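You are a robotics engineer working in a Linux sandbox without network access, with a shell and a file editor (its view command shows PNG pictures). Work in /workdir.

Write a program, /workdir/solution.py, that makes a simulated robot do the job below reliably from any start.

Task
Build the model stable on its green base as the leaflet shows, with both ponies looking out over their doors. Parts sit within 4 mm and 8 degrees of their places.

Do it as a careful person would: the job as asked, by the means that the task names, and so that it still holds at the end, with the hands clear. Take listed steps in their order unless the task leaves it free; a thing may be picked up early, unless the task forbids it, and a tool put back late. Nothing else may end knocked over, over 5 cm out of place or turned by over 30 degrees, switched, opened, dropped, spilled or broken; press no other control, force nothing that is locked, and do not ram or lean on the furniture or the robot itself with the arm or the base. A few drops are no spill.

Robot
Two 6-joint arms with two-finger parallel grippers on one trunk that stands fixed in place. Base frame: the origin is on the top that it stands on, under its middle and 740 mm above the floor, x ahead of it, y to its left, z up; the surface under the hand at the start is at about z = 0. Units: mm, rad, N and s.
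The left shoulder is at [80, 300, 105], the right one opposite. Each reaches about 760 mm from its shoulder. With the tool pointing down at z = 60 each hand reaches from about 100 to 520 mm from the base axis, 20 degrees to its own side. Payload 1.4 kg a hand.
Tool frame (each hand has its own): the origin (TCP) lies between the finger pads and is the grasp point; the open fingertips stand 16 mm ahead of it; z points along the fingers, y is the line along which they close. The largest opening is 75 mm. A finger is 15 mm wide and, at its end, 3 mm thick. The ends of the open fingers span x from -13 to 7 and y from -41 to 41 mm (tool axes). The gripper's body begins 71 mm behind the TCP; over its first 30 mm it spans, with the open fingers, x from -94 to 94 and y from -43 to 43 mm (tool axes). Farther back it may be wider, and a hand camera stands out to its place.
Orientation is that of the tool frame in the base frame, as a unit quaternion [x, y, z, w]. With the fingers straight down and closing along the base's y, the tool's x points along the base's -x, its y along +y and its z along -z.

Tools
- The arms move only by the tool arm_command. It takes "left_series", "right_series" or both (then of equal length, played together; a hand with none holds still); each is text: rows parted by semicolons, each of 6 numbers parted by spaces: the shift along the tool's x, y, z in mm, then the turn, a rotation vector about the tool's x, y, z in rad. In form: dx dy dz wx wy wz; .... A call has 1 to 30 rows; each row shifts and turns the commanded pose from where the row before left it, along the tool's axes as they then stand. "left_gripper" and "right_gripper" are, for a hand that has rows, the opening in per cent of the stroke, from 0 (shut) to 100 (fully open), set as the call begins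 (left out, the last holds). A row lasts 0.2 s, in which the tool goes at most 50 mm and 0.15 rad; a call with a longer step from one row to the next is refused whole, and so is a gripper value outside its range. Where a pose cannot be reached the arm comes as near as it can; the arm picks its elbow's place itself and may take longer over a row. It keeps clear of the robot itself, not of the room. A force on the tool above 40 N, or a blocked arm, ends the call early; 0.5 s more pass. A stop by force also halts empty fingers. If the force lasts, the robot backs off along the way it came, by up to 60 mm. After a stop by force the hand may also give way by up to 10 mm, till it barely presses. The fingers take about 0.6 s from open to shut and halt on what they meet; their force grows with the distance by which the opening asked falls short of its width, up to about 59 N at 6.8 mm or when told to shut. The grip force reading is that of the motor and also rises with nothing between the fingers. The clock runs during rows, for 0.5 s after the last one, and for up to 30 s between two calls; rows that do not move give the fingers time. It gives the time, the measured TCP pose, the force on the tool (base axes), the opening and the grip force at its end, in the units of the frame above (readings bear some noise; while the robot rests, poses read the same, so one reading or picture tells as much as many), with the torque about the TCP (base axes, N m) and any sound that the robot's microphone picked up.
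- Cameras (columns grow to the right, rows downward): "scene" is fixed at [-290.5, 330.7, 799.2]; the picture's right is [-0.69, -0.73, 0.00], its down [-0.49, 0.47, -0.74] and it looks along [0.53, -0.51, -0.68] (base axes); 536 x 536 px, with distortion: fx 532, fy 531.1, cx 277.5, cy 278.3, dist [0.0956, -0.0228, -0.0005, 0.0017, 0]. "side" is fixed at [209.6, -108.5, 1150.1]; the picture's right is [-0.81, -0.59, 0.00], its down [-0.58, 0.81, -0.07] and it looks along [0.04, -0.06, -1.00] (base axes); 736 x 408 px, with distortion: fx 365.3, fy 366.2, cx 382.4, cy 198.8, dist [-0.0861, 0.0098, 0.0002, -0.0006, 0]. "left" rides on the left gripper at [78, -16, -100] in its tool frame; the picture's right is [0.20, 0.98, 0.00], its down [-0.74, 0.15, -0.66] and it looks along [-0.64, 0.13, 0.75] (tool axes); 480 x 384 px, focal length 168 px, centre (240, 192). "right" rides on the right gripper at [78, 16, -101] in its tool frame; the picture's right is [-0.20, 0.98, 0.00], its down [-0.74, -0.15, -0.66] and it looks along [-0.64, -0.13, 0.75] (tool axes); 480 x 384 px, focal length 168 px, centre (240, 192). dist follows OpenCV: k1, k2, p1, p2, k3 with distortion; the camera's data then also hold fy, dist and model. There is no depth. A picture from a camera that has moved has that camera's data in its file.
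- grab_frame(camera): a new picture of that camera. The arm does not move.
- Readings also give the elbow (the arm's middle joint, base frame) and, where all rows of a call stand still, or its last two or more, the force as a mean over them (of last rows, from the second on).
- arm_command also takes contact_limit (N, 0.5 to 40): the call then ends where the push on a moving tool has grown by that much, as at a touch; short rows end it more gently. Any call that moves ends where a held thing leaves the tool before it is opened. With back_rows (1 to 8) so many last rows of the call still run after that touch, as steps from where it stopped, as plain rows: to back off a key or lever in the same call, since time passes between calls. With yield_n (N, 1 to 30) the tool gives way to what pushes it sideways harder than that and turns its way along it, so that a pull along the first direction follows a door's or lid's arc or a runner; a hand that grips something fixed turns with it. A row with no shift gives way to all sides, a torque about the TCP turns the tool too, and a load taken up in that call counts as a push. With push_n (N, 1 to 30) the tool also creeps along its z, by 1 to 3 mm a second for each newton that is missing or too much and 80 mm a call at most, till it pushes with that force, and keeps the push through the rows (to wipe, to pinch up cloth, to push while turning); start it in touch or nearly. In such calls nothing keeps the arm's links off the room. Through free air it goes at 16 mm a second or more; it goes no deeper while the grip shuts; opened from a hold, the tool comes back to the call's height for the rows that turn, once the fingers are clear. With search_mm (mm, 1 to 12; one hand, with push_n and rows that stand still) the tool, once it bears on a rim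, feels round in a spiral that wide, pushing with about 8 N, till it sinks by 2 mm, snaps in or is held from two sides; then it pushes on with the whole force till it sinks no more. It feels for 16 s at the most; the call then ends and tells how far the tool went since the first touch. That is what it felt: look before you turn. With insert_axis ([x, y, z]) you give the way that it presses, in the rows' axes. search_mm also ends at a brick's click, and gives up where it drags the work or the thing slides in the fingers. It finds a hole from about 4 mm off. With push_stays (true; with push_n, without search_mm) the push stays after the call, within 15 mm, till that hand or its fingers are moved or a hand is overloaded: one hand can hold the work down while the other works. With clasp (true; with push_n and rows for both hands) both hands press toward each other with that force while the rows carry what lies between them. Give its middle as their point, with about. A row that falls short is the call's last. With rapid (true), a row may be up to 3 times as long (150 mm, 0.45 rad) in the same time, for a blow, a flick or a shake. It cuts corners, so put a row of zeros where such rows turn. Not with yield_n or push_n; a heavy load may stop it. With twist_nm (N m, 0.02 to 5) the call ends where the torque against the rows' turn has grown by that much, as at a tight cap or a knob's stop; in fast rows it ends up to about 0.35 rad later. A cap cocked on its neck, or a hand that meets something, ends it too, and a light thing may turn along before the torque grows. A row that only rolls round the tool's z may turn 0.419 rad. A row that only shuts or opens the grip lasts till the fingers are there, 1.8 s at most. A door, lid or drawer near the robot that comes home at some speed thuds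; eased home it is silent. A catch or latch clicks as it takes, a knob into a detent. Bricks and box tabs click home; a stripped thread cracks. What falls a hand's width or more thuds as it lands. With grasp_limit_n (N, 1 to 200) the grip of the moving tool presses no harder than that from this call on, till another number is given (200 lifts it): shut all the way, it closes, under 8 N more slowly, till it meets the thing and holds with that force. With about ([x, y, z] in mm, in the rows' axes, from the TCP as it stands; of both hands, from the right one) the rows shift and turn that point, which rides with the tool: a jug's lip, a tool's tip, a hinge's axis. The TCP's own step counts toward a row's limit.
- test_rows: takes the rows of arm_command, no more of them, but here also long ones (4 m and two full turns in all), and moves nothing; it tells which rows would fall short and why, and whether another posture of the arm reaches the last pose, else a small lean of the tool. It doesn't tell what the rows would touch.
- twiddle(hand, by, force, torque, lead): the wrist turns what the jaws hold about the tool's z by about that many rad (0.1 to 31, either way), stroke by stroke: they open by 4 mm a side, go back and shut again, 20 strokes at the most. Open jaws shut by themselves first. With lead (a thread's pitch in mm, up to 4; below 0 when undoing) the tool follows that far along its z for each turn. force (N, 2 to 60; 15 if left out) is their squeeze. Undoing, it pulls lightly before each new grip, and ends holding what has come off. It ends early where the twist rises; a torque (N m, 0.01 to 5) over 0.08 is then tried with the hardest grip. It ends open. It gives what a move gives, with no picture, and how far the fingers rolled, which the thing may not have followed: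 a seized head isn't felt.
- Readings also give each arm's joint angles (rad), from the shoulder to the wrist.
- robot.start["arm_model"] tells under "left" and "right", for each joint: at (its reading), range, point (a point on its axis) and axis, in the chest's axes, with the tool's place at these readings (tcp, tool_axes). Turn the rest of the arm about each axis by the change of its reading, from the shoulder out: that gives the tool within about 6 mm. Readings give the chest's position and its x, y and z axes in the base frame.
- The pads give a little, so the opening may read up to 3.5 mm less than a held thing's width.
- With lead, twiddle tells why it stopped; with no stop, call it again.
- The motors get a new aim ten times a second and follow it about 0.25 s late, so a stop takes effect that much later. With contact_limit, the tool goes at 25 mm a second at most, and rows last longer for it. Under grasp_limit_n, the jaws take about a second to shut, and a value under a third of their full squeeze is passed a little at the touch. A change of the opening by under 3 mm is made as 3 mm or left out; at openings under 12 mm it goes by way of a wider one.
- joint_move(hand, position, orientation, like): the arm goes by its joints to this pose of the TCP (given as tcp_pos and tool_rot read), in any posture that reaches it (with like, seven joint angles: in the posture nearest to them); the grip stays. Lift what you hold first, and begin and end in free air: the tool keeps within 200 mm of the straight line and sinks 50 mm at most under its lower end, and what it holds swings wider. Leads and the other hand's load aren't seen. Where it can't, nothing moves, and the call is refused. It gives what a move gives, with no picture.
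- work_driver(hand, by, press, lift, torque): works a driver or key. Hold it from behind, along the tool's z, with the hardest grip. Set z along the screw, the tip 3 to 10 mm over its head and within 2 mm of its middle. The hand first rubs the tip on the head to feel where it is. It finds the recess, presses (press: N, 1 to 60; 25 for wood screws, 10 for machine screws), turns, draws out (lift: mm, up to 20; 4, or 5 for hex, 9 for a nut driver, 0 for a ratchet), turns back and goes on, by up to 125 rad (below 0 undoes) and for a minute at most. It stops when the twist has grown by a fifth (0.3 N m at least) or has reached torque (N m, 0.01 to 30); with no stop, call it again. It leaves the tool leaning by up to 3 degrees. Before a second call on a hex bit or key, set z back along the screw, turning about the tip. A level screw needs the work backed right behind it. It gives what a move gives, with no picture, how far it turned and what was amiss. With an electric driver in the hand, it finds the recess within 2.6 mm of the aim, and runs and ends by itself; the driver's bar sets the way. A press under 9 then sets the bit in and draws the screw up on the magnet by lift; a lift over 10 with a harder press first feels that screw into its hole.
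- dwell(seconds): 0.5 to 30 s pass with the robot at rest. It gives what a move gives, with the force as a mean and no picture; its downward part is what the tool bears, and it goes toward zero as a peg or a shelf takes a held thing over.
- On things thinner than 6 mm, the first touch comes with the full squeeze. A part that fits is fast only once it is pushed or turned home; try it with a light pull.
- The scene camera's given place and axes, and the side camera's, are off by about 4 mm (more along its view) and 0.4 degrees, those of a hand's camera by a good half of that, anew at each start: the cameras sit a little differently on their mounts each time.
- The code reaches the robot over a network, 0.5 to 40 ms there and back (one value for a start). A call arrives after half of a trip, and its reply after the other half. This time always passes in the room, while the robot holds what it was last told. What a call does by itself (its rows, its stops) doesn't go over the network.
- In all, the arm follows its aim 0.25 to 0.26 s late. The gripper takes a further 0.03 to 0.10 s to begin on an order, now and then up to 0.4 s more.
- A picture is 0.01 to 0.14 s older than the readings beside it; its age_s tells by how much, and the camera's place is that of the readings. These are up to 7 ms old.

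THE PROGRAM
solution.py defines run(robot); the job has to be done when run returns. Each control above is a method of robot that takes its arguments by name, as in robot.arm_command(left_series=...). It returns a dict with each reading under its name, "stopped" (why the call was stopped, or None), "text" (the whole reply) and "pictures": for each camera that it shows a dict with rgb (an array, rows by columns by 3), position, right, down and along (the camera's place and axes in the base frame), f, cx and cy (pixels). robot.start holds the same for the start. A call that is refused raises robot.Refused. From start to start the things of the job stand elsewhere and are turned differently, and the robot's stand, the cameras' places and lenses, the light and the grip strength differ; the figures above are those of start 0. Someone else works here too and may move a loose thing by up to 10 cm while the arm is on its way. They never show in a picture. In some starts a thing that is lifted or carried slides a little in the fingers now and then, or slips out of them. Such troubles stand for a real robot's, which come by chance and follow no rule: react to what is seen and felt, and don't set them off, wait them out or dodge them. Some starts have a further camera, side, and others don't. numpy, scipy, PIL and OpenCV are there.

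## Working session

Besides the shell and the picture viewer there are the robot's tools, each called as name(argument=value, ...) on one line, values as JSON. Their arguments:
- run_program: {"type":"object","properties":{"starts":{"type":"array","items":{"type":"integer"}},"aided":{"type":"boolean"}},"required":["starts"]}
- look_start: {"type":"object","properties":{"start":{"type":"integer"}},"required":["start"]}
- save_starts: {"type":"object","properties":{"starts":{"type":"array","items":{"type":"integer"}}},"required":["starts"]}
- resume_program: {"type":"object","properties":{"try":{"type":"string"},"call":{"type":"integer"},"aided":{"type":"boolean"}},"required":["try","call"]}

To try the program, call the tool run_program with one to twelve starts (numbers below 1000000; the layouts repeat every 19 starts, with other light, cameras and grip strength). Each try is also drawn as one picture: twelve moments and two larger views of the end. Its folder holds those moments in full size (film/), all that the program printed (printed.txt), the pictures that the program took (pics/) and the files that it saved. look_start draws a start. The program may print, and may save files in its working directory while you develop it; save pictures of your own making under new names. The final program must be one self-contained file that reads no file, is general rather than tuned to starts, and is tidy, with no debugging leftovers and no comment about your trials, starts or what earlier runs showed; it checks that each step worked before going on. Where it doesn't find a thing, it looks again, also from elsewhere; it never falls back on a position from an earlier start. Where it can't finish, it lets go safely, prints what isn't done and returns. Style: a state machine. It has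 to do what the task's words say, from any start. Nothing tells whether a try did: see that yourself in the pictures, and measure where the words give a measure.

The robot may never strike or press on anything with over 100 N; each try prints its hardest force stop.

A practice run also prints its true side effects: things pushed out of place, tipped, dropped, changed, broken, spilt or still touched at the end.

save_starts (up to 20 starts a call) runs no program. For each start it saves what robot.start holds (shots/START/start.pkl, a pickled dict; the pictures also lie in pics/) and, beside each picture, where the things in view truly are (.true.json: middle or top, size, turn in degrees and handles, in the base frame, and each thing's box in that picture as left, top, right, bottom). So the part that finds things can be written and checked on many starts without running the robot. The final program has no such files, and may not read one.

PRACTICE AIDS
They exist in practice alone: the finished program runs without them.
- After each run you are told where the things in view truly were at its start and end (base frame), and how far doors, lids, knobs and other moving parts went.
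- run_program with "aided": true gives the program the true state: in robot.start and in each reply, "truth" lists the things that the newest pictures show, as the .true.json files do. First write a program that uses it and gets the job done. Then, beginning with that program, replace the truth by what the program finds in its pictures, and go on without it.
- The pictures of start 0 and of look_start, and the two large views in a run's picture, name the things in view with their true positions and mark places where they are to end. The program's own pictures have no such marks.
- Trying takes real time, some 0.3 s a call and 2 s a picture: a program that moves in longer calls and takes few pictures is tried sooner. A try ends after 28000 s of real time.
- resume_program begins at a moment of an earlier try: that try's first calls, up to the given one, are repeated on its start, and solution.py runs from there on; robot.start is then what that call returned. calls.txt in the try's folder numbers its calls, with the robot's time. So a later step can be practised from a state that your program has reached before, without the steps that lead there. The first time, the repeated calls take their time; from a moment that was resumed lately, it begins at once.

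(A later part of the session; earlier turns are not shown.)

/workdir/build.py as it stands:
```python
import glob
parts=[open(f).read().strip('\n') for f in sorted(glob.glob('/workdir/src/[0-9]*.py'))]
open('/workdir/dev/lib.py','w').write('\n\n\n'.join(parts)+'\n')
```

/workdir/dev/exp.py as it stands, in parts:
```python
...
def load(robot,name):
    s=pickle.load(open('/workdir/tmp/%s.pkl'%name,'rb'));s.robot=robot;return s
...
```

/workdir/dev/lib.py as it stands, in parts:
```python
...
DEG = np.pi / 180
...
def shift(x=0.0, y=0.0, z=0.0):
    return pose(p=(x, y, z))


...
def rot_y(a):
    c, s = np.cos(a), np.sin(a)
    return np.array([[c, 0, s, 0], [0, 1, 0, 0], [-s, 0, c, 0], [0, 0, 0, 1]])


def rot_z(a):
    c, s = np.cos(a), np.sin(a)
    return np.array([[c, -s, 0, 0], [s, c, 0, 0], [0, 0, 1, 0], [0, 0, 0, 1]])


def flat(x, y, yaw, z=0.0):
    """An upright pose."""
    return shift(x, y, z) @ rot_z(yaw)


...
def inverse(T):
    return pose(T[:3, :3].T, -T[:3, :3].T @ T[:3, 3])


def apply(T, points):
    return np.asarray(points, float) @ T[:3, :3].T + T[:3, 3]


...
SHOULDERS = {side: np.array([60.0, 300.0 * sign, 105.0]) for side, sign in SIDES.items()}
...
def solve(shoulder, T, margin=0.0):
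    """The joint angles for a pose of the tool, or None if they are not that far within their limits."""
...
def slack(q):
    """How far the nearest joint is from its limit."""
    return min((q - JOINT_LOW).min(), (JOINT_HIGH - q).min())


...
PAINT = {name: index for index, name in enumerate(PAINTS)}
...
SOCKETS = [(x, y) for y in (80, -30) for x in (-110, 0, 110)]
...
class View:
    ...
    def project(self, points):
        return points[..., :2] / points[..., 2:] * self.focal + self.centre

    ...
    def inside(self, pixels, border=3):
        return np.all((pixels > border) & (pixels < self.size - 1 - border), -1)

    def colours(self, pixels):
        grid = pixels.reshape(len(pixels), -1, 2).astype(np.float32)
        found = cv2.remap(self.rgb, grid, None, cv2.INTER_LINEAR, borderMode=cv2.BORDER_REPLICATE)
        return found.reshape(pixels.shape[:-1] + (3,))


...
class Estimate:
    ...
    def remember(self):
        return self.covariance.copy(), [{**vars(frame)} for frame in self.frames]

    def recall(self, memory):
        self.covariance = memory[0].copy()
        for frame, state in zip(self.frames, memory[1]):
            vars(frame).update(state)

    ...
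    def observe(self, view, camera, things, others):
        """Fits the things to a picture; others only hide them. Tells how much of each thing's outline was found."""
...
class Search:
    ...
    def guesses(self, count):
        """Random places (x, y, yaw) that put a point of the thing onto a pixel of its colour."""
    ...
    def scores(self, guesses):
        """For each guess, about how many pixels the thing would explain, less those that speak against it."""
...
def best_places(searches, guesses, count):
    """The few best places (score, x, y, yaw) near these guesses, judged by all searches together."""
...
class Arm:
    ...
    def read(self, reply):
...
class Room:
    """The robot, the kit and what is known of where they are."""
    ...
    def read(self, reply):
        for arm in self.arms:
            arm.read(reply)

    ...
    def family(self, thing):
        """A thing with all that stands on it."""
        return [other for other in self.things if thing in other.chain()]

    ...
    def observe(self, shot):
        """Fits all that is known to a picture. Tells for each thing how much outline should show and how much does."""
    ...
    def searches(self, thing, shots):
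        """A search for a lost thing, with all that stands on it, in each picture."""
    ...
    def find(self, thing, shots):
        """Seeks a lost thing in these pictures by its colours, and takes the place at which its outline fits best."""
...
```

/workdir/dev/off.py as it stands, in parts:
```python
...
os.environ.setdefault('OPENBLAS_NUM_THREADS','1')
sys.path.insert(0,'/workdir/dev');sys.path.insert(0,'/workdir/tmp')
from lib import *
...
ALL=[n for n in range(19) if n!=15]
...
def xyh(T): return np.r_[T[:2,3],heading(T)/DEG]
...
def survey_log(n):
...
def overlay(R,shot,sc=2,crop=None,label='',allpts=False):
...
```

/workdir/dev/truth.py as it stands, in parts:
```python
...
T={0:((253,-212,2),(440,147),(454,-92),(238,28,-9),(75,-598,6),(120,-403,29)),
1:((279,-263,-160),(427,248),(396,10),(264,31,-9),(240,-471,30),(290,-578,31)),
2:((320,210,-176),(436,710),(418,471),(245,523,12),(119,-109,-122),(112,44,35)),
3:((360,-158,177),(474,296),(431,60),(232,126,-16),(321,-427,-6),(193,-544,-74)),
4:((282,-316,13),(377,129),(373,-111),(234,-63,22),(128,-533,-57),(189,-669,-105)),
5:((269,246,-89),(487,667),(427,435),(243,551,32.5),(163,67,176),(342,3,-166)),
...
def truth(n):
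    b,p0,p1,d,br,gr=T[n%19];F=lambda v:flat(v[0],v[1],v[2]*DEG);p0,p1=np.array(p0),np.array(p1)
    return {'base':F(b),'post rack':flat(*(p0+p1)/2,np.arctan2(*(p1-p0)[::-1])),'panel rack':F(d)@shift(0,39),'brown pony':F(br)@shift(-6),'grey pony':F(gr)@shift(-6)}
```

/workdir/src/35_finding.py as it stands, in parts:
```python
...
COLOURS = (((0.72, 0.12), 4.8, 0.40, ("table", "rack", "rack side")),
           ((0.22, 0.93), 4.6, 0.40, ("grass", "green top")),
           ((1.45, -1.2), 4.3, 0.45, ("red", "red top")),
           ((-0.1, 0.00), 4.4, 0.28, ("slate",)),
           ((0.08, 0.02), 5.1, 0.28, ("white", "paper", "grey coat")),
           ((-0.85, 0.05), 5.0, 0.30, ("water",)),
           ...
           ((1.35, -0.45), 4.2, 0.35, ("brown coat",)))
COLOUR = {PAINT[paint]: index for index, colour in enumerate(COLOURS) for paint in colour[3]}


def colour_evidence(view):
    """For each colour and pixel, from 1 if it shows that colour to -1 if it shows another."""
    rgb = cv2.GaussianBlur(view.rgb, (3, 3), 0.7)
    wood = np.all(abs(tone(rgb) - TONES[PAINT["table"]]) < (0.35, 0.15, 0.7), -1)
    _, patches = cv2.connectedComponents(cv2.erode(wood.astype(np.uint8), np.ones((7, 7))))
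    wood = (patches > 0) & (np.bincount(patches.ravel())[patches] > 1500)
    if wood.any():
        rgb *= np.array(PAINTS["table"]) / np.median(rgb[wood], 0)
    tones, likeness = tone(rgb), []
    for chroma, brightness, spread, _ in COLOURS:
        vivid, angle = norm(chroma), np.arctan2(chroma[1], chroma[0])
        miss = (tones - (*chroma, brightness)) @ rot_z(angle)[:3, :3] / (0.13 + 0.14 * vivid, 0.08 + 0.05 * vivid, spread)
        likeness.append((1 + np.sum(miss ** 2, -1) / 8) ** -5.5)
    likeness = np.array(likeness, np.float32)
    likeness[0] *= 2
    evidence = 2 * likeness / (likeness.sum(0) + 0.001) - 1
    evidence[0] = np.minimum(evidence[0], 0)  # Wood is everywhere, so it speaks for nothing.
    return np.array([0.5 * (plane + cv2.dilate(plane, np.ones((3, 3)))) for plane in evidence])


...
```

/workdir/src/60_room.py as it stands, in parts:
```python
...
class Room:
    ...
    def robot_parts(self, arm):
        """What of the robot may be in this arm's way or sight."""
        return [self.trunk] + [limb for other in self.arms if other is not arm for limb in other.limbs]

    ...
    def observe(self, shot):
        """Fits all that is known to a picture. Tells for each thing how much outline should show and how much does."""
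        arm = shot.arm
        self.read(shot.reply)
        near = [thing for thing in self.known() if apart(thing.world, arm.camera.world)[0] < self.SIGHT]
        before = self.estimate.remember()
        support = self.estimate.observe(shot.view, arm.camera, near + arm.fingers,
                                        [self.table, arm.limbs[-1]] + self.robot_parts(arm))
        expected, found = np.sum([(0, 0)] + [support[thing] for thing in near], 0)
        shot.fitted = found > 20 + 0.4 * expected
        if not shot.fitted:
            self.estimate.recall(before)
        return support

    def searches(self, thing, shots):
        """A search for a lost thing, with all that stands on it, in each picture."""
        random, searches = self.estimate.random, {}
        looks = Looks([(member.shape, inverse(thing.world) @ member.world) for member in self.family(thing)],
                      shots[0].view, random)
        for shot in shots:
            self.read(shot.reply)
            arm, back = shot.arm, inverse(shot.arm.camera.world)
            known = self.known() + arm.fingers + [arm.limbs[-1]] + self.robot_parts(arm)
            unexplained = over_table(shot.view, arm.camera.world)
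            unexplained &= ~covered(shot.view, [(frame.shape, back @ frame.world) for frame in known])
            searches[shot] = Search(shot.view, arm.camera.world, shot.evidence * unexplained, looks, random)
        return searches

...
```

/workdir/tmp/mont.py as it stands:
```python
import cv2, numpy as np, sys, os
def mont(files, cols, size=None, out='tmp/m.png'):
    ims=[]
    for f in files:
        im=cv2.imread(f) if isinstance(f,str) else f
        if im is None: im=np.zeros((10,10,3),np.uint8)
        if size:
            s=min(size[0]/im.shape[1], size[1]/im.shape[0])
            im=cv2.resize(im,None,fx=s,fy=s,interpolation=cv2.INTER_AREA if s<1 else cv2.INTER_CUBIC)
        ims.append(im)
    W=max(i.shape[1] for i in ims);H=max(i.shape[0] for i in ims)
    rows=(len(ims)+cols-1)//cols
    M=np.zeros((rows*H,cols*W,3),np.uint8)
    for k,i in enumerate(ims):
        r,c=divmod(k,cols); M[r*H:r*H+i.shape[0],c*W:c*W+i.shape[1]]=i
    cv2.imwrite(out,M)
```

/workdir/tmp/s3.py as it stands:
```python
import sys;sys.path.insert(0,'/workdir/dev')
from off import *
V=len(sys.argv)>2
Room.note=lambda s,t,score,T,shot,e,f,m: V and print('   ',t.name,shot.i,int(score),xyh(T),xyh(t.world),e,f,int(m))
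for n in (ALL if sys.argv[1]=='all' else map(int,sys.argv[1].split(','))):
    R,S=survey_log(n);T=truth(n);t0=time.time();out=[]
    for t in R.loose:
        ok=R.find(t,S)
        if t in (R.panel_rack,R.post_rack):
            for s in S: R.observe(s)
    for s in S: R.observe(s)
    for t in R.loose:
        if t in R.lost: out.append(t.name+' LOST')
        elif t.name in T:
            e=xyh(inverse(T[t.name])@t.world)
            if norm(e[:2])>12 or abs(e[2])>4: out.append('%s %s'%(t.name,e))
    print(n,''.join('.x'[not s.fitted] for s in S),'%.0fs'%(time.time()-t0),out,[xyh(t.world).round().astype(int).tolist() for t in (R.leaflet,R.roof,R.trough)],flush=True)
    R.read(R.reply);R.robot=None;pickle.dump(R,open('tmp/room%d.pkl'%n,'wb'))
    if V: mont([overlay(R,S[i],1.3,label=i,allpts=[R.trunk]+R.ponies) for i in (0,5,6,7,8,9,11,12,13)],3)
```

View /workdir/tmp/m.png

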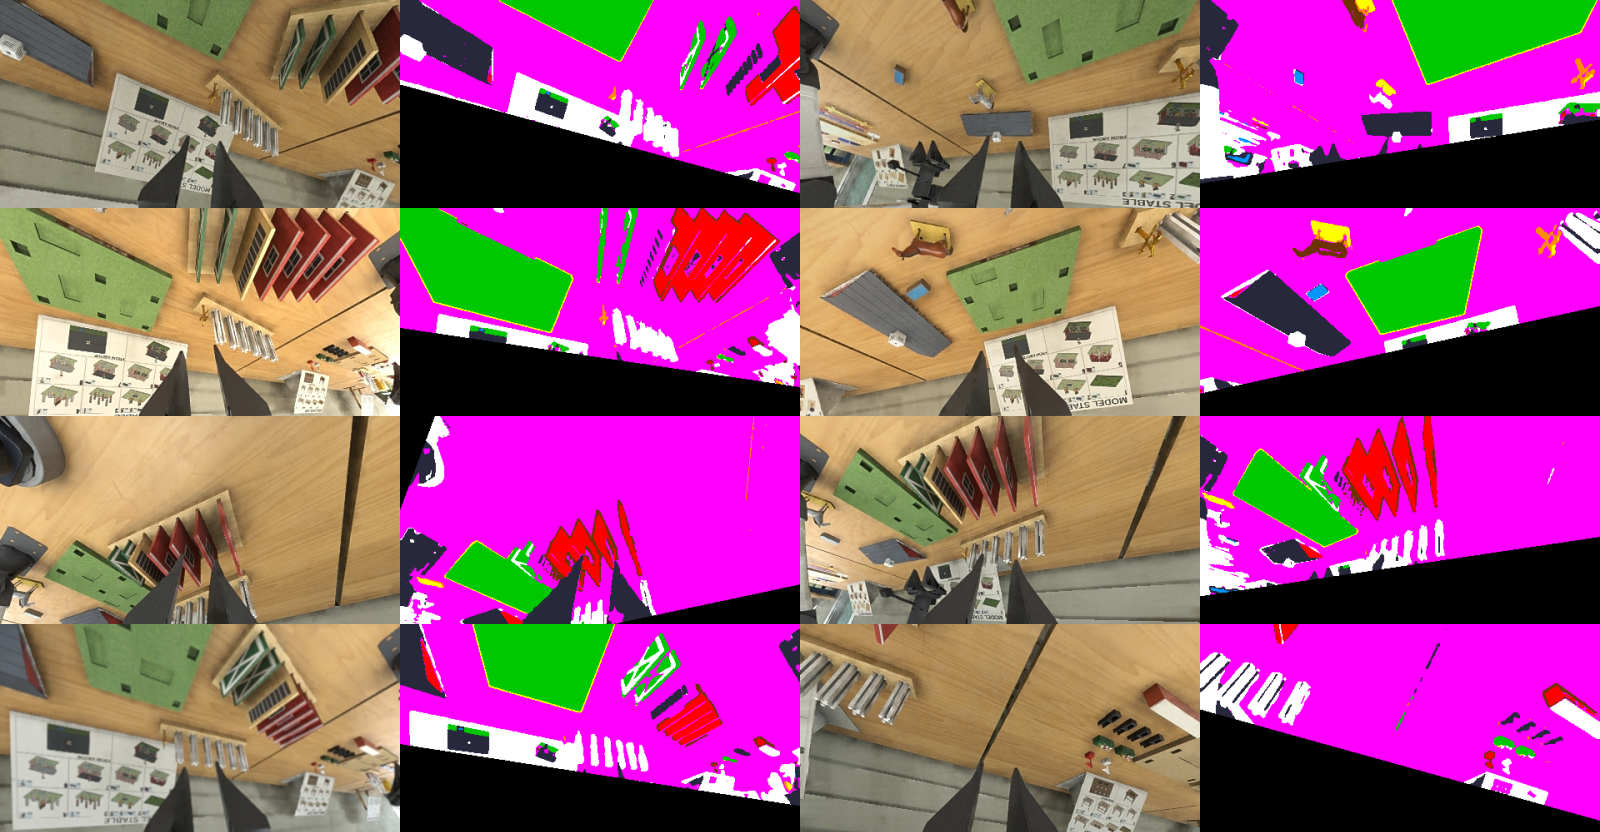

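```bash
cd /workdir; python - <<'E'
p='src/35_finding.py';s=open(p).read()
a=s.index("    evidence = 2 * likeness");b=s.index("    return np.array([0.5 * (plane")
s=s[:a]+'''    shares = likeness / (likeness.sum(0) + 0.001)
    evidence = 1.2 * shares - 0.8 * shares[0] - 0.2
    evidence[0] = shares[0] - 1  # Wood is everywhere, so it speaks for nothing.
'''+s[b:]
s=s.replace("to -1 if it shows another.","to -1 if it shows bare wood.")
open(p,'w').write(s)
E
python build.py; (python tmp/s3.py 0,1,2,3,4,5,6,7,8 > tmp/o1.txt & python tmp/s3.py 9,10,11,12,13,14,16,17,18 > tmp/o2.txt; wait); cat tmp/o1.txt tmp/o2.txt
```

```text
0 ..xxx......... 24s [] [[536, -274, 0], [364, -514, -97], [187, -650, 170]]
1 ...xx......... 24s [] [[517, -224, 11], [500, -612, -110], [86, -505, -107]]
2 ..........xx.. 23s [] [[547, 217, 0], [359, -60, 89], [154, -223, -39]]
3 ...xx......... 24s ['brown pony [   2.2   -1.4 -179.9]'] [[545, -138, -2], [563, -510, 149], [263, -527, 22]]
4 ..xxx......... 24s [] [[544, -180, 11], [538, -612, 34], [261, -528, -102]]
5 ..........xx.. 22s ['post rack LOST'] [[548, 350, -3], [518, -49, -105], [218, -197, 116]]
6 ...xx......... 26s [] [[547, -193, -6], [532, -618, -60], [440, -345, 65]]
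7 ...xx......... 26s [] [[564, -235, 2], [393, -632, -177], [323, -503, 98]]
8 ..........xx.. 24s [] [[523, 187, -2], [416, -161, 3], [116, -49, 18]]
9 ..xxx......... 24s [] [[565, -337, -4], [419, -536, -84], [302, -732, 161]]
10 ...xx......... 25s [] [[558, -225, 2], [556, -637, 108], [88, -655, 76]]
11 ..xxx......... 26s ['brown pony [-245.8  283.8   83.9]', 'grey pony [-257.5 -277.1  -82.6]'] [[568, -184, -4], [452, -616, 35], [239, -653, 136]]
12 ..xxx......... 25s [] [[552, -259, 1], [553, -618, -166], [297, -459, 77]]
13 ..xxx......... 23s [] [[553, -199, 4], [550, -579, 138], [356, -646, -76]]
14 ..........xx.. 23s ['post rack LOST'] [[536, 272, 4], [526, -152, -134], [272, 11, 3]]
16 ...xx......... 26s [] [[541, -205, 9], [467, -621, -83], [172, -608, 171]]
17 ..........xx.. 25s [] [[510, 245, -1], [345, -173, -97], [171, -835, 2]]
18 ..........xx.. 26s [] [[464, 258, -5], [379, -179, -179], [361, -9, 145]]
```

```bash
cd /workdir; python - <<'E'
p='src/35_finding.py';s=open(p).read()
a=s.index("    evidence = 1.2 * shares");b=s.index("    return np.array([0.5 * (plane")
s=s[:a]+'''    evidence = np.vstack([2 * shares - 1, [shares[COLOUR[PAINT["white"]]] - shares[0]]])
    evidence[0] = shares[0] - 1  # Wood is everywhere, so it speaks for nothing.
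'''+s[b:]
s=s.replace("to -1 if it shows bare wood.","to -1 if it shows another.")
s=s.replace('("white", "paper", "grey coat")','("white", "grey coat")')
s=s.replace('''for paint in colour[3]}
''','''for paint in colour[3]}
COLOUR[PAINT["paper"]] = len(COLOURS)  # White with a print of any colour.
''')
open(p,'w').write(s)
E
python build.py; (python tmp/s3.py 0,1,2,3,4,5,6,7,8 > tmp/o1.txt & python tmp/s3.py 9,10,11,12,13,14,16,17,18 > tmp/o2.txt; wait); cat tmp/o1.txt tmp/o2.txt
```

```text
0 ..xxx......... 20s ['post rack LOST', 'grey pony [   0.6   -2.7 -177.8]'] [[538, -261, 2], [375, -507, -95], [202, -651, 171]]
1 ...xx......... 23s [] [[517, -223, 12], [500, -611, -110], [86, -504, -107]]
2 ..........xx.. 22s [] [[548, 218, 0], [359, -59, 89], [154, -222, 141]]
3 ...xx......... 24s [] [[545, -139, -2], [563, -511, -31], [263, -528, -158]]
4 ..xxx......... 22s [] [[543, -180, 11], [537, -612, 34], [260, -528, -102]]
5 ..........xx.. 22s [] [[547, 351, -3], [518, -48, -105], [219, -196, -64]]
6 ...xx......... 24s [] [[547, -192, -6], [533, -617, 120], [440, -344, 65]]
7 ...xx......... 24s [] [[563, -234, 2], [392, -634, 3], [323, -505, -83]]
8 ..........xx.. 21s [] [[523, 187, -2], [416, -161, 3], [116, -48, 18]]
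9 ..xxx......... 24s [] [[564, -338, -4], [417, -537, -85], [300, -732, -20]]
10 ...xx......... 23s [] [[558, -225, 2], [556, -638, 108], [88, -656, 75]]
11 ..xxx......... 22s [] [[567, -184, -4], [451, -616, -145], [238, -653, -44]]
12 ..xxx......... 23s [] [[552, -260, 1], [552, -619, 14], [296, -460, 77]]
13 ..xxx......... 22s [] [[554, -199, 4], [550, -579, -42], [356, -645, 104]]
14 ..........xx.. 21s ['post rack LOST'] [[535, 271, 4], [525, -153, -134], [271, 10, 4]]
16 ...xx......... 23s [] [[541, -195, 9], [469, -621, 97], [173, -607, -9]]
17 ..........xx.. 20s ['post rack LOST'] [[510, 245, -1], [344, -172, -97], [45, -115, -165]]
18 ..........xx.. 23s ['grey pony [4.8 1.3 4.3]'] [[464, 258, -5], [379, -179, -179], [361, -10, 145]]
```

```bash
cd /workdir; cat > tmp/s5.py <<'E'
import sys;sys.path.insert(0,'/workdir/dev')
from off import *
Room.note=lambda *a:0
for n in (0,14,5):
    R,S=survey_log(n);T=truth(n)
    for t in R.loose[:3]:
        R.find(t,S)
        if t is R.panel_rack:
            for s in S: R.observe(s)
    t=R.post_rack;se=R.searches(t,S);p=xyh(T[t.name])*[1,1,DEG];print(n,xyh(T[t.name]),[xyh(inverse(T[t.name])@t.world) for t in (R.base,R.panel_rack)])
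    for s,q in se.items():
        b=best_places([q],q.guesses(2000),3)
        if len(b): print('  ',s.i,int(q.scores(p[None])[0]),[(x*[1,1,1,1/DEG]).astype(int).tolist() for x in b])
E
python tmp/s5.py
```

```text
0 [447.   27.5 -86.6] [array([0. , 2.7, 2. ]), array([-4. , -5.4, -2.7])]
   0 -617 [[108, 562, -85, -23], [102, 528, -55, -15], [72, 423, -88, 77]]
   1 -1028 [[631, 442, 57, 90], [479, 446, -56, -101], [193, 466, -183, -79]]
   3 0 [[22, 551, 893, 60]]
   4 0 [[30, 590, 867, 58], [13, 482, 852, 63]]
   5 -442 [[434, 438, 14, -88], [197, 491, -13, -61], [192, 423, -96, -103]]
   6 -1014 [[232, 548, -128, -51], [200, 507, -62, -56], [163, 582, -164, -54]]
   7 -872 [[268, 552, -476, -51], [260, 405, -419, -167], [201, 533, -502, -71]]
   8 -863 [[612, 448, -3, 96], [364, 605, -250, 18], [162, 601, -101, 2]]
   9 0 [[325, 57, -849, 120], [206, 4, -927, -133]]
   10 0 [[32, 249, -364, 15]]
   11 0 [[300, 427, -399, 152], [285, 606, -469, -21], [282, 437, -356, 128]]
   12 -815 [[282, 418, -83, 161], [267, 419, 28, 99], [164, 314, -35, 173]]
   13 -894 [[261, 580, -475, -46], [240, 506, -317, -81], [163, 543, -59, 40]]
14 [406.5 540.  -87.9] [array([-1.5, -0.2, -0.4]), array([ 1.7,  0.8, -0.2])]
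   0 -246 [[492, 502, 284, 26], [431, 452, 260, -147]]
   1 475 [[685, 411, 548, -84], [543, 558, 233, -40]]
   2 -306 [[423, 460, 277, -155], [239, 543, 313, 6]]
   3 66 [[42, 427, 352, -88], [34, 535, 402, -33]]
   4 -81 [[263, 468, 432, -157], [241, 535, 380, -17], [194, 512, 409, -8]]
   5 641 [[495, 471, 347, -116], [430, 479, 266, -149], [265, 539, 312, 21]]
   6 -107 [[522, 464, 305, -114], [350, 456, 313, 66], [321, 521, 294, 32]]
   7 -41 [[41, 515, 172, 87], [41, 118, 559, 56]]
   8 0 [[211, 469, -827, -95], [184, 490, 231, 76]]
   9 0 [[1789, 80, -551, 90], [1190, 83, -553, -88], [1107, 85, -405, 86]]
   10 0 [[1330, 72, -527, 91], [1007, 76, -579, -87]]
   11 0 [[1197, 75, -613, 92], [822, 70, -474, 94]]
   12 0 [[170, 549, 131, 69], [135, 492, 147, 94], [129, 424, 35, -171]]
   13 -85 [[209, 423, 174, -160], [191, 496, 283, 86], [103, 548, 237, -146]]
5 [ 457.   551.  -104.5] [array([ 0.3,  1.5, -0. ]), array([ 1.2, -0.2,  0. ])]
   0 85 [[290, 521, 413, 82]]
   1 443 [[666, 450, 517, -98], [617, 463, 561, 76], [411, 583, 363, 30]]
   2 -208 [[182, 543, 515, 37], [51, 533, 503, -138], [19, 516, 85, -90]]
   3 378 [[576, 461, 556, -101], [281, 569, 533, -16], [250, 429, 417, -104]]
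   4 349 [[226, 519, 403, -14], [201, 525, 389, -44], [198, 541, 492, -135]]
   5 490 [[302, 471, 594, 68], [157, 613, 318, -9]]
   6 -93 [[364, 530, 424, 78], [217, 542, 395, 60], [107, 612, 361, 28]]
   7 -62 [[147, 537, 188, 60], [106, 606, 132, 186]]
   8 0 [[200, 496, -861, -85], [150, 510, 190, 80]]
   9 0 [[1517, 86, -556, -89], [1454, 82, -499, 89], [1259, 80, -456, 91]]
   10 0 [[1664, 75, -534, -89], [1255, 76, -535, 90]]
   11 0 [[747, 79, -571, 90], [596, 51, -523, 106], [345, 3, -542, 34]]
   12 0 [[237, 498, -884, -89], [150, 611, -776, -1], [90, 536, 106, 81]]
   13 -244 [[110, 604, 158, 53], [75, 612, 122, 2]]
```

```bash
cd /workdir; python - <<'E'
p='src/35_finding.py';s=open(p).read()
a=s.index("    evidence = np.vstack([2");b=s.index("    return np.array([0.5 * (plane")
s=s[:a]+'''    wood, white = shares[COLOUR[PAINT["table"]]], shares[COLOUR[PAINT["white"]]]
    evidence = [-white, *(2 * shares[1:] - 1), white - wood]  # Wood is everywhere, so it speaks for nothing.
'''+s[b:]
open(p,'w').write(s)
p='tmp/s3.py';s=open(p).read()
s=s.replace("""    for t in R.loose:
        ok=R.find(t,S)
        if t in (R.panel_rack,R.post_rack):
""","""    for t in R.loose+R.loose:
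        if t not in R.lost: continue
        ok=R.find(t,S)
        if t in (R.panel_rack,R.roof,R.leaflet):
""")
open(p,'w').write(s)
E
python build.py; (python tmp/s3.py 0,1,2,3,4,5,6,7,8 > tmp/o1.txt & python tmp/s3.py 9,10,11,12,13,14,16,17,18 > tmp/o2.txt; wait); cat tmp/o1.txt tmp/o2.txt
```

```text
0 ..xxxx........ 24s ['post rack [85.9 -6.2  1.8]', 'brown pony [11.4 -6.7  2. ]'] [[539, -259, 2], [376, -506, -95], [203, -650, -9]]
1 ...xx......... 26s [] [[511, -194, 12], [500, -611, -110], [85, -504, 73]]
2 ..........xx.. 24s [] [[547, 217, 0], [359, -59, 89], [154, -222, 141]]
3 ...xx......... 26s [] [[545, -139, -2], [564, -511, -31], [264, -528, 22]]
4 ..xxx......... 24s [] [[544, -180, 11], [538, -612, 34], [261, -528, -102]]
5 ..........xx.. 24s [] [[548, 350, -3], [518, -49, -105], [218, -196, 116]]
6 ...xx......... 27s [] [[547, -193, -6], [532, -619, 120], [440, -345, -115]]
7 ...xx......... 28s [] [[564, -233, 2], [394, -633, 3], [324, -504, -83]]
8 ..........xx.. 25s [] [[523, 187, -2], [416, -161, 3], [117, -48, -162]]
9 ..xxx......... 25s [] [[564, -337, -4], [418, -536, -84], [301, -731, 160]]
10 ...xx......... 25s [] [[558, -226, 2], [556, -638, 108], [88, -656, -104]]
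11 ..xxx......... 23s [] [[567, -185, -4], [451, -617, -145], [238, -654, -43]]
12 ..xxx......... 28s [] [[551, -258, 1], [551, -618, 14], [295, -458, -103]]
13 ..xxx......... 23s [] [[553, -199, 4], [550, -579, -42], [355, -645, -76]]
14 ..........xx.. 26s [] [[535, 271, 4], [526, -153, -134], [272, 10, -176]]
16 ...xx......... 26s [] [[542, -205, 9], [468, -621, 97], [173, -608, 171]]
17 ..........xx.. 28s [] [[509, 245, -1], [344, -173, -97], [45, -116, -165]]
18 ..........xx.. 26s ['brown pony [  -1.1    1.9 -179.3]'] [[464, 258, -5], [379, -179, -179], [361, -9, -35]]
```

```bash
cd /workdir; cat > tmp/s5.py <<'E'
import sys;sys.path.insert(0,'/workdir/dev')
from off import *
Room.note=lambda *a:0
n=0;R,S=survey_log(n);T=truth(n)
def st(l): print(l,[((a.tool.errors[3:9]*1e3).round().astype(int).tolist()) for a in R.arms],[xyh(inverse(T[t.name])@t.world) for t in (R.base,R.panel_rack)])
for t in R.loose[:2]:
    R.find(t,S);st(t.name)
for s in S: sup=R.observe(s);st((s.i,s.fitted,[int(x) for x in sup.get(R.base,(0,0))],np.sum([sup.get(m,(0,0)) for m in R.family(R.panel_rack)],0).tolist()))
mont([overlay(R,S[i],1.1,label=i) for i in (0,1,6,7,8,13)],3)
E
python tmp/s5.py
```

```text
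base [[0, 0, 0, 0, 0, 0], [1, -5, -4, -13, 30, 47]] [array([2.7, 1.6, 0.1]), array([-230.7, -103.9,    9. ])]
panel rack [[-17, 0, -2, 29, -3, 28], [19, -3, -5, -17, 24, 29]] [array([1.1, 5.3, 2.4]), array([-3.4, -5.7, -2.8])]
(0, np.True_, [145, 54], [558, 457]) [[-18, 0, -1, 29, -5, 26], [20, -3, -5, -16, 24, 29]] [array([1.4, 5.1, 2.4]), array([-3.3, -5.7, -2.8])]
(1, np.True_, [36, 3], [752, 704]) [[-20, 0, -2, 29, -5, 22], [21, -3, -5, -17, 23, 27]] [array([1.5, 5.4, 2.6]), array([-3.9, -5.6, -2.6])]
(2, np.False_, [0, 0], [1, 0]) [[-20, 0, -2, 29, -5, 22], [21, -3, -5, -17, 23, 27]] [array([1.5, 5.4, 2.6]), array([-3.9, -5.6, -2.6])]
(3, np.False_, [0, 0], [0, 0]) [[-20, 0, -2, 29, -5, 22], [21, -3, -5, -17, 23, 27]] [array([1.5, 5.4, 2.6]), array([-3.9, -5.6, -2.6])]
(4, np.False_, [0, 0], [0, 0]) [[-20, 0, -2, 29, -5, 22], [21, -3, -5, -17, 23, 27]] [array([1.5, 5.4, 2.6]), array([-3.9, -5.6, -2.6])]
(5, np.True_, [0, 0], [37, 36]) [[-21, 0, 0, 26, -4, 19], [22, -3, -5, -17, 23, 26]] [array([1.8, 5.6, 2.8]), array([-4.2, -5.5, -2.5])]
(6, np.True_, [226, 66], [766, 623]) [[-22, 0, 0, 27, -4, 18], [22, -3, -5, -17, 23, 26]] [array([1.9, 5.5, 2.7]), array([-4.2, -5.2, -2.5])]
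(7, np.True_, [334, 261], [515, 219]) [[-20, 0, -1, 27, -3, 18], [21, 3, -5, -20, 32, 28]] [array([2.7, 4.4, 2.5]), array([-3.7, -4.8, -2.4])]
(8, np.True_, [289, 245], [142, 37]) [[-21, -1, -1, 27, -2, 18], [23, 1, -5, -18, 31, 33]] [array([1.8, 3.7, 2.3]), array([-3.8, -5. , -2.4])]
(9, np.True_, [183, 147], [0, 0]) [[-22, -1, -1, 27, -1, 19], [26, 0, -6, -17, 29, 38]] [array([0.8, 3.4, 2.1]), array([-3.9, -5.3, -2.6])]
(10, np.False_, [0, 0], [0, 0]) [[-22, -1, -1, 27, -1, 19], [26, 0, -6, -17, 29, 38]] [array([0.8, 3.4, 2.1]), array([-3.9, -5.3, -2.6])]
(11, np.False_, [0, 0], [0, 0]) [[-22, -1, -1, 27, -1, 19], [26, 0, -6, -17, 29, 38]] [array([0.8, 3.4, 2.1]), array([-3.9, -5.3, -2.6])]
(12, np.True_, [99, 97], [0, 0]) [[-23, -1, -1, 27, -1, 19], [26, 0, -5, -19, 28, 40]] [array([0.6, 3.3, 2.1]), array([-3.9, -5.4, -2.6])]
(13, np.True_, [203, 180], [591, 224]) [[-22, -1, -1, 28, -1, 19], [26, 2, -5, -18, 28, 39]] [array([0.7, 3. , 2.1]), array([-3.9, -5.2, -2.6])]
```

View /workdir/tmp/m.png

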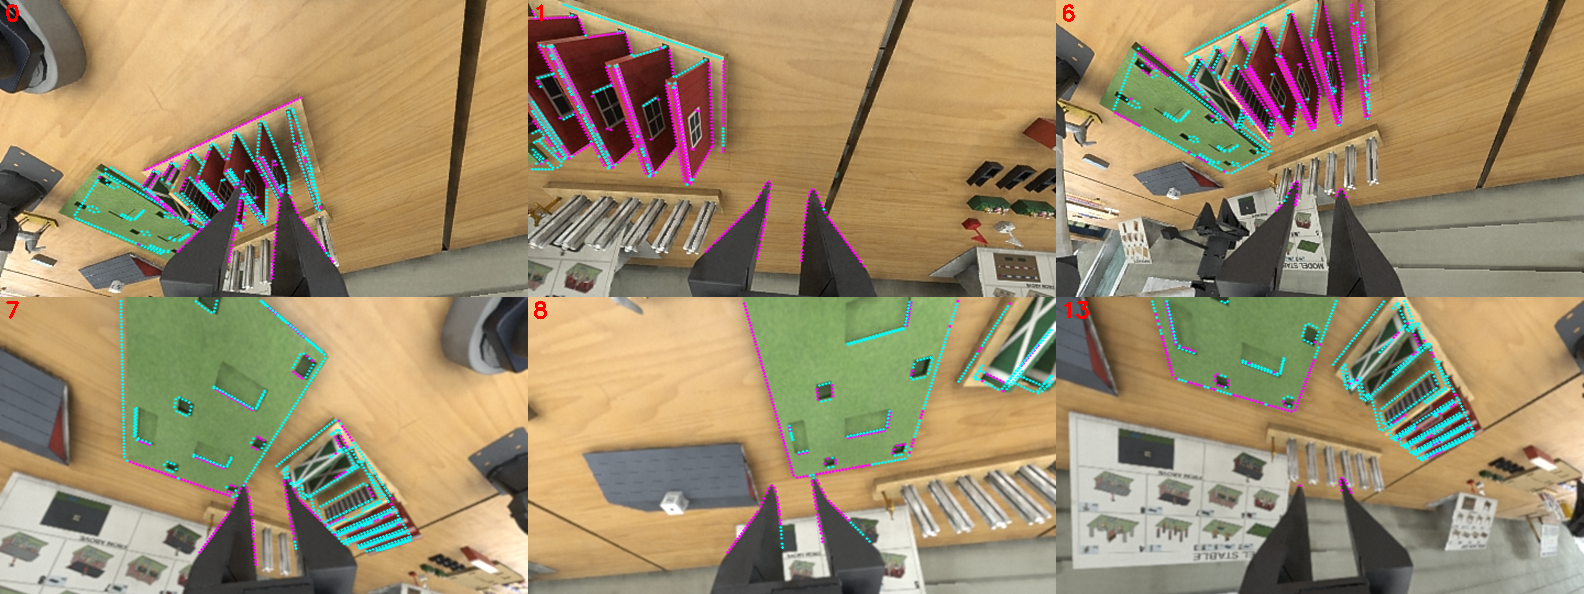

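```bash
cd /workdir; python - <<'E'
p='src/60_room.py';s=open(p).read()
a=s.index("        before = self.estimate.remember()\n        support");b=s.index("    def searches")
s=s[:a]+'''        others, before = [self.table, arm.limbs[-1]] + self.robot_parts(arm), self.estimate.remember()
        support = self.estimate.observe(shot.view, arm.camera, near + arm.fingers, others)
        expected, found = np.sum([(0, 0)] + [support[thing] for thing in near], 0)
        misfits = [thing for thing in near if support[thing][1] < 0.45 * support[thing][0]]
        shot.fitted = found > 20 + 0.4 * expected
        if not shot.fitted:
            self.estimate.recall(before)
        elif sum(support[thing][1] for thing in misfits) > 5:
            self.estimate.recall(before)
            self.estimate.observe(shot.view, arm.camera, [thing for thing in near if thing not in misfits] + arm.fingers,
                                  others + misfits)
        return support

'''+s[b:]
open(p,'w').write(s)
E
python build.py; (python tmp/s3.py 0,1,2,3,4,5,6,7,8 > tmp/o1.txt & python tmp/s3.py 9,10,11,12,13,14,16,17,18 > tmp/o2.txt; wait); cat tmp/o1.txt tmp/o2.txt
```

```text
0 ..xxx......... 31s ['grey pony [   0.5    0.5 -170.9]'] [[540, -273, 0], [367, -515, -97], [190, -652, -11]]
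1 ...xx......... 32s [] [[516, -224, 12], [500, -612, -110], [85, -504, -107]]
2 ..........xx.. 27s [] [[548, 217, 0], [360, -59, 89], [154, -222, 141]]
3 ...xx......... 29s [] [[546, -139, -2], [565, -510, 149], [265, -528, -158]]
4 ..xxx......... 24s [] [[544, -180, 11], [538, -612, 34], [261, -528, -102]]
5 ..........xx.. 28s [] [[548, 350, -3], [519, -49, 75], [219, -196, -64]]
6 ...xx......... 32s [] [[546, -194, -6], [532, -619, -60], [440, -345, 65]]
7 ..xxx......... 29s [] [[564, -233, 2], [393, -633, -177], [324, -504, 97]]
8 ..........xx.. 27s [] [[523, 187, -2], [416, -161, 3], [116, -48, 18]]
9 ..xxx.....x... 30s [] [[564, -337, -4], [418, -537, -85], [302, -732, 161]]
10 ...xx......... 30s [] [[558, -226, 2], [556, -638, -72], [89, -656, 76]]
11 ..xxx......... 29s [] [[567, -184, -4], [451, -616, 35], [238, -653, 138]]
12 ..xxx......... 29s [] [[552, -259, 1], [552, -619, -166], [296, -459, -103]]
13 ..xxx......... 24s [] [[553, -199, 4], [550, -578, -42], [355, -644, 104]]
14 ..........xx.. 26s [] [[536, 272, 4], [526, -153, -134], [272, 10, -177]]
16 ...xx......... 27s [] [[542, -205, 9], [468, -621, 97], [173, -607, -9]]
17 ..........xx.. 28s [] [[509, 246, -1], [345, -172, -97], [46, -115, 21]]
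18 ..........xx.. 32s [] [[463, 258, -5], [379, -179, -179], [361, -9, -35]]
```

```bash
cd /workdir; cat > tmp/lf.py <<'E'
import sys;sys.path.insert(0,'/workdir/dev')
from off import *
ims=[]
for n in ALL:
    R=pickle.load(open('tmp/room%d.pkl'%n,'rb'));R0,S=survey_log(n)
    u,v=np.meshgrid(np.linspace(230,-230,300),np.linspace(1,0,200));P=np.dstack([151*v,u,262*v]);best=None
    for s in S:
        if s.i not in (5,6,12,13,0,1,7,8): continue
        R.read(s.reply);a=R.arms[s.i>6];Q=apply(inverse(a.camera.world)@R.leaflet.world,P);uv=s.view.project(Q)
        ok=s.view.inside(uv)&(Q[...,2]>0)&~((uv[...,1]>175)&(abs(uv[...,0]-240)<20+(uv[...,1]-175)*.6))
        sc=ok.mean()**3*abs(np.diff(uv[...,0],axis=1)).mean()
        if best is None or sc>best[0]: best=sc,s.view.colours(uv)[...,::-1].astype('u1').copy()
    cv2.putText(best[1],str(n),(3,195),0,.6,(0,0,255),2);ims.append(best[1])
mont(ims,5)
E
python tmp/lf.py
```

```text
(no output)
```

View /workdir/tmp/m.png

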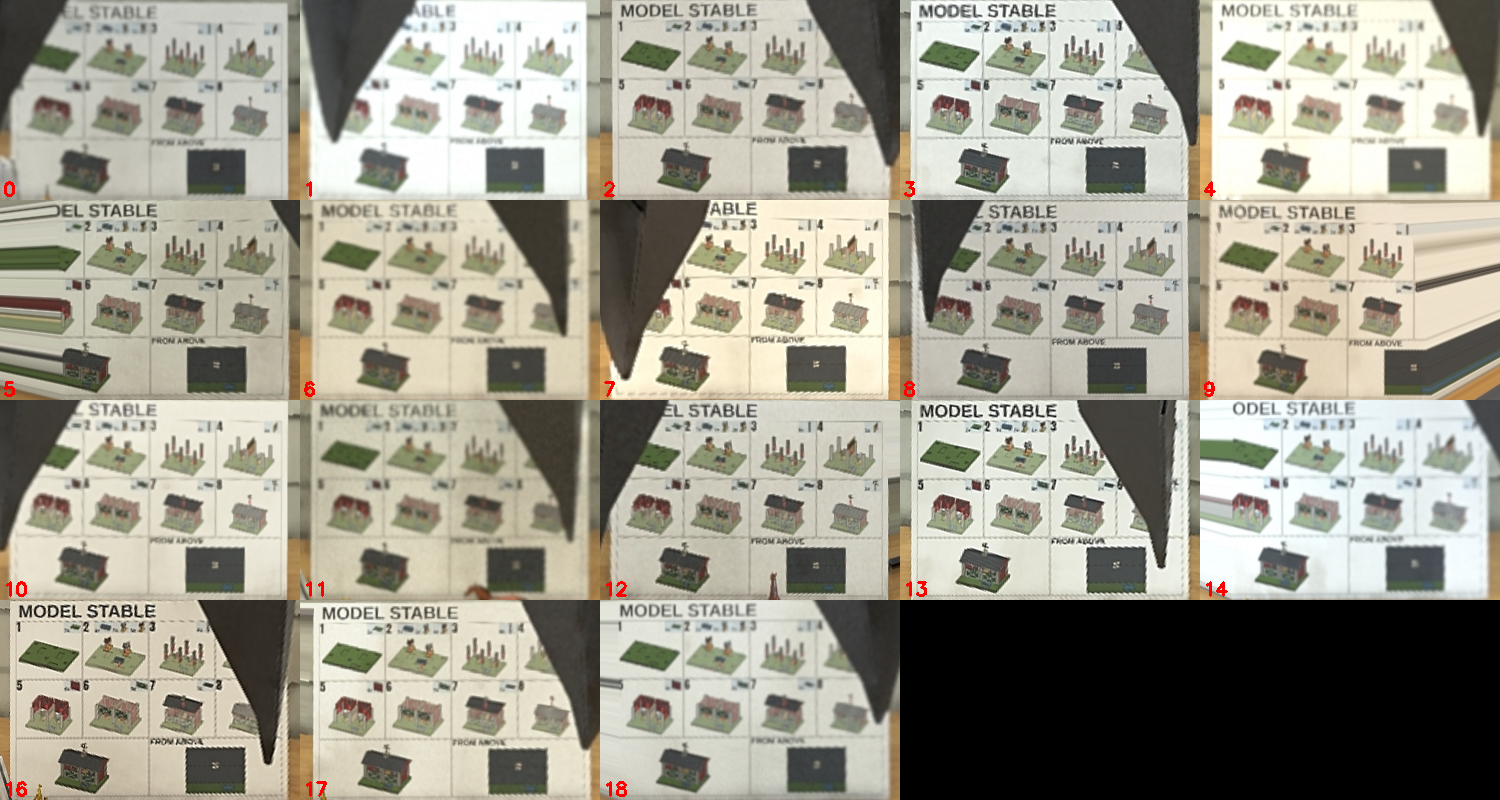

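```bash
cd /workdir
cat > tmp/p1.py <<'E'
import sys;sys.path.insert(0,'/workdir/dev')
from off import *
sh=SHOULDERS['right']
def G(u,h,psi,th): return rot_z(psi)@shift(u,0,h)@rot_y(np.pi-th*DEG)
slots=[flat(x,80,0,16) for x in(-55,55)]+[flat(x,25,np.pi/2,16) for x in(-110,0,110)]
doors=[flat(x,-30,0,16) for x in(-55,55)]
def best(B,P,lifts,grips):
    b=-1,0
    for th,g in grips:
        v=1
        for l in lifts:
            q=solve(sh,B@P@l@g,-1)
            v=min(v,-1 if q is None else slack(q))
        v=min(v,.2)-abs(th-15)*1e-4
        if v>b[0]: b=v,th
    return b
pan=lambda h:[(th,G(0,h,p,th)) for p in(0,np.pi) for th in range(0,41,5)]
post=[(th,G(0,100,p*np.pi/2,th)) for p in range(4) for th in range(0,46,5)]
roof=[(th,G(0,64,p*np.pi/2,th)) for p in range(4) for th in range(0,46,5)]
vane=[(th,G(0,58,p*np.pi,th)) for p in range(2) for th in range(0,61,5)]
for r in (240,270,300,330,360):
  row=[]
  for a in (0,15,30,45,60,75,90):
    B=shift(60,-300)@shift(r)@rot_z(a*DEG)
    w=min(best(B,P,[np.eye(4),shift(z=114)],pan(82)) for P in slots)
    d=min(best(B,P,[np.eye(4),shift(z=114)],pan(50)) for P in doors)
    p=min(best(B,flat(x,y,0,5),[np.eye(4),shift(z=30)],post) for x,y in SOCKETS)
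    ro=best(B,flat(0,25,0,114),[np.eye(4),shift(z=25)],roof)
    v=best(B,flat(0,25,0,172),[np.eye(4),shift(z=25)],vane)
    print(r,a,' '.join('%s %5.2f/%2d'%(n,*x) for n,x in zip(('wall','door','post','roof','vane'),(w,d,p,ro,v))))
E
python tmp/p1.py
```

```text
240 0 wall -0.22/ 0 door  0.20/20 post  0.20/15 roof  0.20/20 vane  0.20/35
240 15 wall -0.20/10 door  0.20/20 post  0.20/15 roof  0.20/20 vane  0.20/35
240 30 wall -0.06/25 door  0.20/25 post  0.20/30 roof  0.20/25 vane  0.20/40
240 45 wall  0.03/35 door  0.17/40 post  0.15/25 roof  0.20/30 vane  0.20/55
240 60 wall -0.14/20 door  0.05/20 post  0.20/15 roof  0.20/25 vane -0.10/40
240 75 wall -0.20/ 5 door -0.00/ 0 post  0.20/15 roof  0.20/25 vane -0.27/20
240 90 wall -0.13/15 door  0.03/20 post  0.20/15 roof  0.20/25 vane -0.32/ 0
270 0 wall -0.31/ 0 door  0.20/15 post  0.20/15 roof  0.20/20 vane  0.20/30
270 15 wall -0.27/25 door  0.20/20 post  0.20/15 roof  0.20/20 vane  0.20/30
270 30 wall -0.05/40 door  0.20/20 post  0.20/15 roof  0.20/20 vane  0.20/35
270 45 wall  0.14/40 door  0.20/30 post  0.20/15 roof  0.20/25 vane  0.20/45
270 60 wall -0.08/25 door  0.08/30 post  0.20/15 roof  0.20/25 vane -0.03/50
270 75 wall -0.16/ 5 door -0.01/ 5 post  0.20/15 roof  0.20/20 vane -0.26/25
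270 90 wall -0.11/15 door  0.02/20 post  0.20/15 roof  0.20/20 vane -0.32/ 0
300 0 wall -1.00/ 0 door  0.20/15 post  0.20/15 roof  0.20/20 vane  0.20/30
300 15 wall -0.40/40 door  0.20/20 post  0.20/15 roof  0.20/20 vane  0.20/30
300 30 wall -0.08/40 door  0.20/20 post  0.20/15 roof  0.20/20 vane  0.20/35
300 45 wall  0.16/40 door  0.20/25 post  0.20/15 roof  0.20/25 vane  0.20/40
300 60 wall -0.03/30 door  0.10/40 post  0.20/15 roof  0.20/25 vane  0.07/60
300 75 wall -0.14/10 door -0.02/ 0 post  0.20/15 roof  0.20/20 vane -0.25/30
300 90 wall -0.10/20 door -0.01/25 post  0.20/15 roof  0.20/20 vane -0.34/ 0
330 0 wall -1.00/ 0 door  0.20/20 post  0.20/20 roof  0.20/20 vane  0.20/30
330 15 wall -1.00/ 0 door  0.20/20 post  0.20/15 roof  0.20/20 vane  0.20/30
330 30 wall -0.14/40 door  0.20/20 post  0.20/20 roof  0.20/20 vane  0.20/35
330 45 wall  0.16/40 door  0.20/25 post  0.20/20 roof  0.20/25 vane  0.20/40
330 60 wall  0.03/40 door  0.13/40 post  0.20/15 roof  0.20/25 vane  0.16/60
330 75 wall -0.12/10 door -0.06/ 0 post  0.20/15 roof  0.20/20 vane -0.26/40
330 90 wall -0.10/20 door -0.06/25 post  0.20/15 roof  0.20/20 vane -0.37/ 0
360 0 wall -1.00/ 0 door  0.20/20 post  0.20/20 roof  0.20/20 vane  0.20/30
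360 15 wall -1.00/ 0 door  0.20/20 post  0.20/20 roof  0.20/20 vane  0.20/30
360 30 wall -1.00/ 0 door  0.20/25 post  0.20/20 roof  0.20/25 vane  0.20/35
360 45 wall  0.12/40 door  0.20/25 post  0.20/20 roof  0.20/25 vane  0.20/40
360 60 wall  0.09/40 door  0.13/40 post  0.20/20 roof  0.20/25 vane  0.20/60
360 75 wall -0.12/15 door -0.12/ 0 post  0.20/15 roof  0.20/20 vane -0.28/45
360 90 wall -0.11/20 door -0.13/30 post  0.20/15 roof  0.20/20 vane -0.45/ 0
```

```bash
cd /workdir; sed -i 's/shift(z=114)\],pan(82))/shift(z=111)],pan(57))/; s/for th in range(0,41,5)\]$/for th in range(0,31,5)]/; s/for r in (240,270,300,330,360)/for r in (240,270,300,330,360,390)/; s/(0,15,30,45,60,75,90)/(25,35,45,55,65)/' tmp/p1.py; python tmp/p1.py
```

```text
240 25 wall -0.03/20 door  0.20/25 post  0.20/20 roof  0.20/25 vane  0.20/35
240 35 wall  0.10/30 door  0.20/30 post  0.14/25 roof  0.20/25 vane  0.20/40
240 45 wall  0.11/30 door  0.16/30 post  0.15/25 roof  0.20/30 vane  0.20/55
240 55 wall -0.00/25 door  0.08/30 post  0.20/20 roof  0.20/30 vane -0.01/50
240 65 wall -0.07/15 door  0.02/15 post  0.20/15 roof  0.20/25 vane -0.17/35
270 25 wall -0.01/30 door  0.20/20 post  0.20/15 roof  0.20/20 vane  0.20/35
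270 35 wall  0.09/30 door  0.20/25 post  0.20/15 roof  0.20/25 vane  0.20/35
270 45 wall  0.19/30 door  0.20/30 post  0.20/15 roof  0.20/25 vane  0.20/45
270 55 wall  0.07/30 door  0.12/30 post  0.20/15 roof  0.20/25 vane  0.11/60
270 65 wall -0.02/15 door  0.04/20 post  0.20/15 roof  0.20/25 vane -0.13/40
300 25 wall -0.05/30 door  0.20/20 post  0.20/15 roof  0.20/20 vane  0.20/35
300 35 wall  0.07/30 door  0.20/20 post  0.20/15 roof  0.20/25 vane  0.20/35
300 45 wall  0.18/30 door  0.20/25 post  0.20/15 roof  0.20/25 vane  0.20/40
300 55 wall  0.14/30 door  0.15/30 post  0.20/15 roof  0.20/25 vane  0.20/60
300 65 wall  0.03/20 door  0.04/30 post  0.20/15 roof  0.20/20 vane -0.08/50
330 25 wall -0.15/30 door  0.20/20 post  0.20/20 roof  0.20/20 vane  0.20/30
330 35 wall  0.02/30 door  0.20/20 post  0.20/20 roof  0.20/25 vane  0.20/35
330 45 wall  0.15/30 door  0.20/25 post  0.20/20 roof  0.20/25 vane  0.20/40
330 55 wall  0.19/30 door  0.16/30 post  0.20/20 roof  0.20/25 vane  0.20/50
330 65 wall  0.07/30 door  0.04/30 post  0.20/15 roof  0.20/20 vane -0.02/60
360 25 wall -1.00/ 0 door  0.20/25 post  0.20/20 roof  0.20/20 vane  0.20/35
360 35 wall -0.09/30 door  0.20/25 post  0.20/20 roof  0.20/25 vane  0.20/35
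360 45 wall  0.10/30 door  0.20/25 post  0.20/20 roof  0.20/25 vane  0.20/40
360 55 wall  0.20/30 door  0.15/30 post  0.20/20 roof  0.20/25 vane  0.20/50
360 65 wall  0.10/30 door  0.02/30 post  0.20/20 roof  0.20/25 vane  0.04/60
390 25 wall -1.00/ 0 door  0.20/25 post  0.20/25 roof  0.20/25 vane  0.20/35
390 35 wall -1.00/ 0 door  0.20/30 post  0.20/25 roof  0.20/25 vane  0.20/35
390 45 wall -0.02/30 door  0.20/30 post  0.20/25 roof  0.20/30 vane  0.20/40
390 55 wall  0.18/30 door  0.13/30 post  0.20/25 roof  0.20/25 vane  0.20/50
390 65 wall  0.12/30 door -0.03/30 post  0.20/25 roof  0.20/25 vane  0.07/60
```

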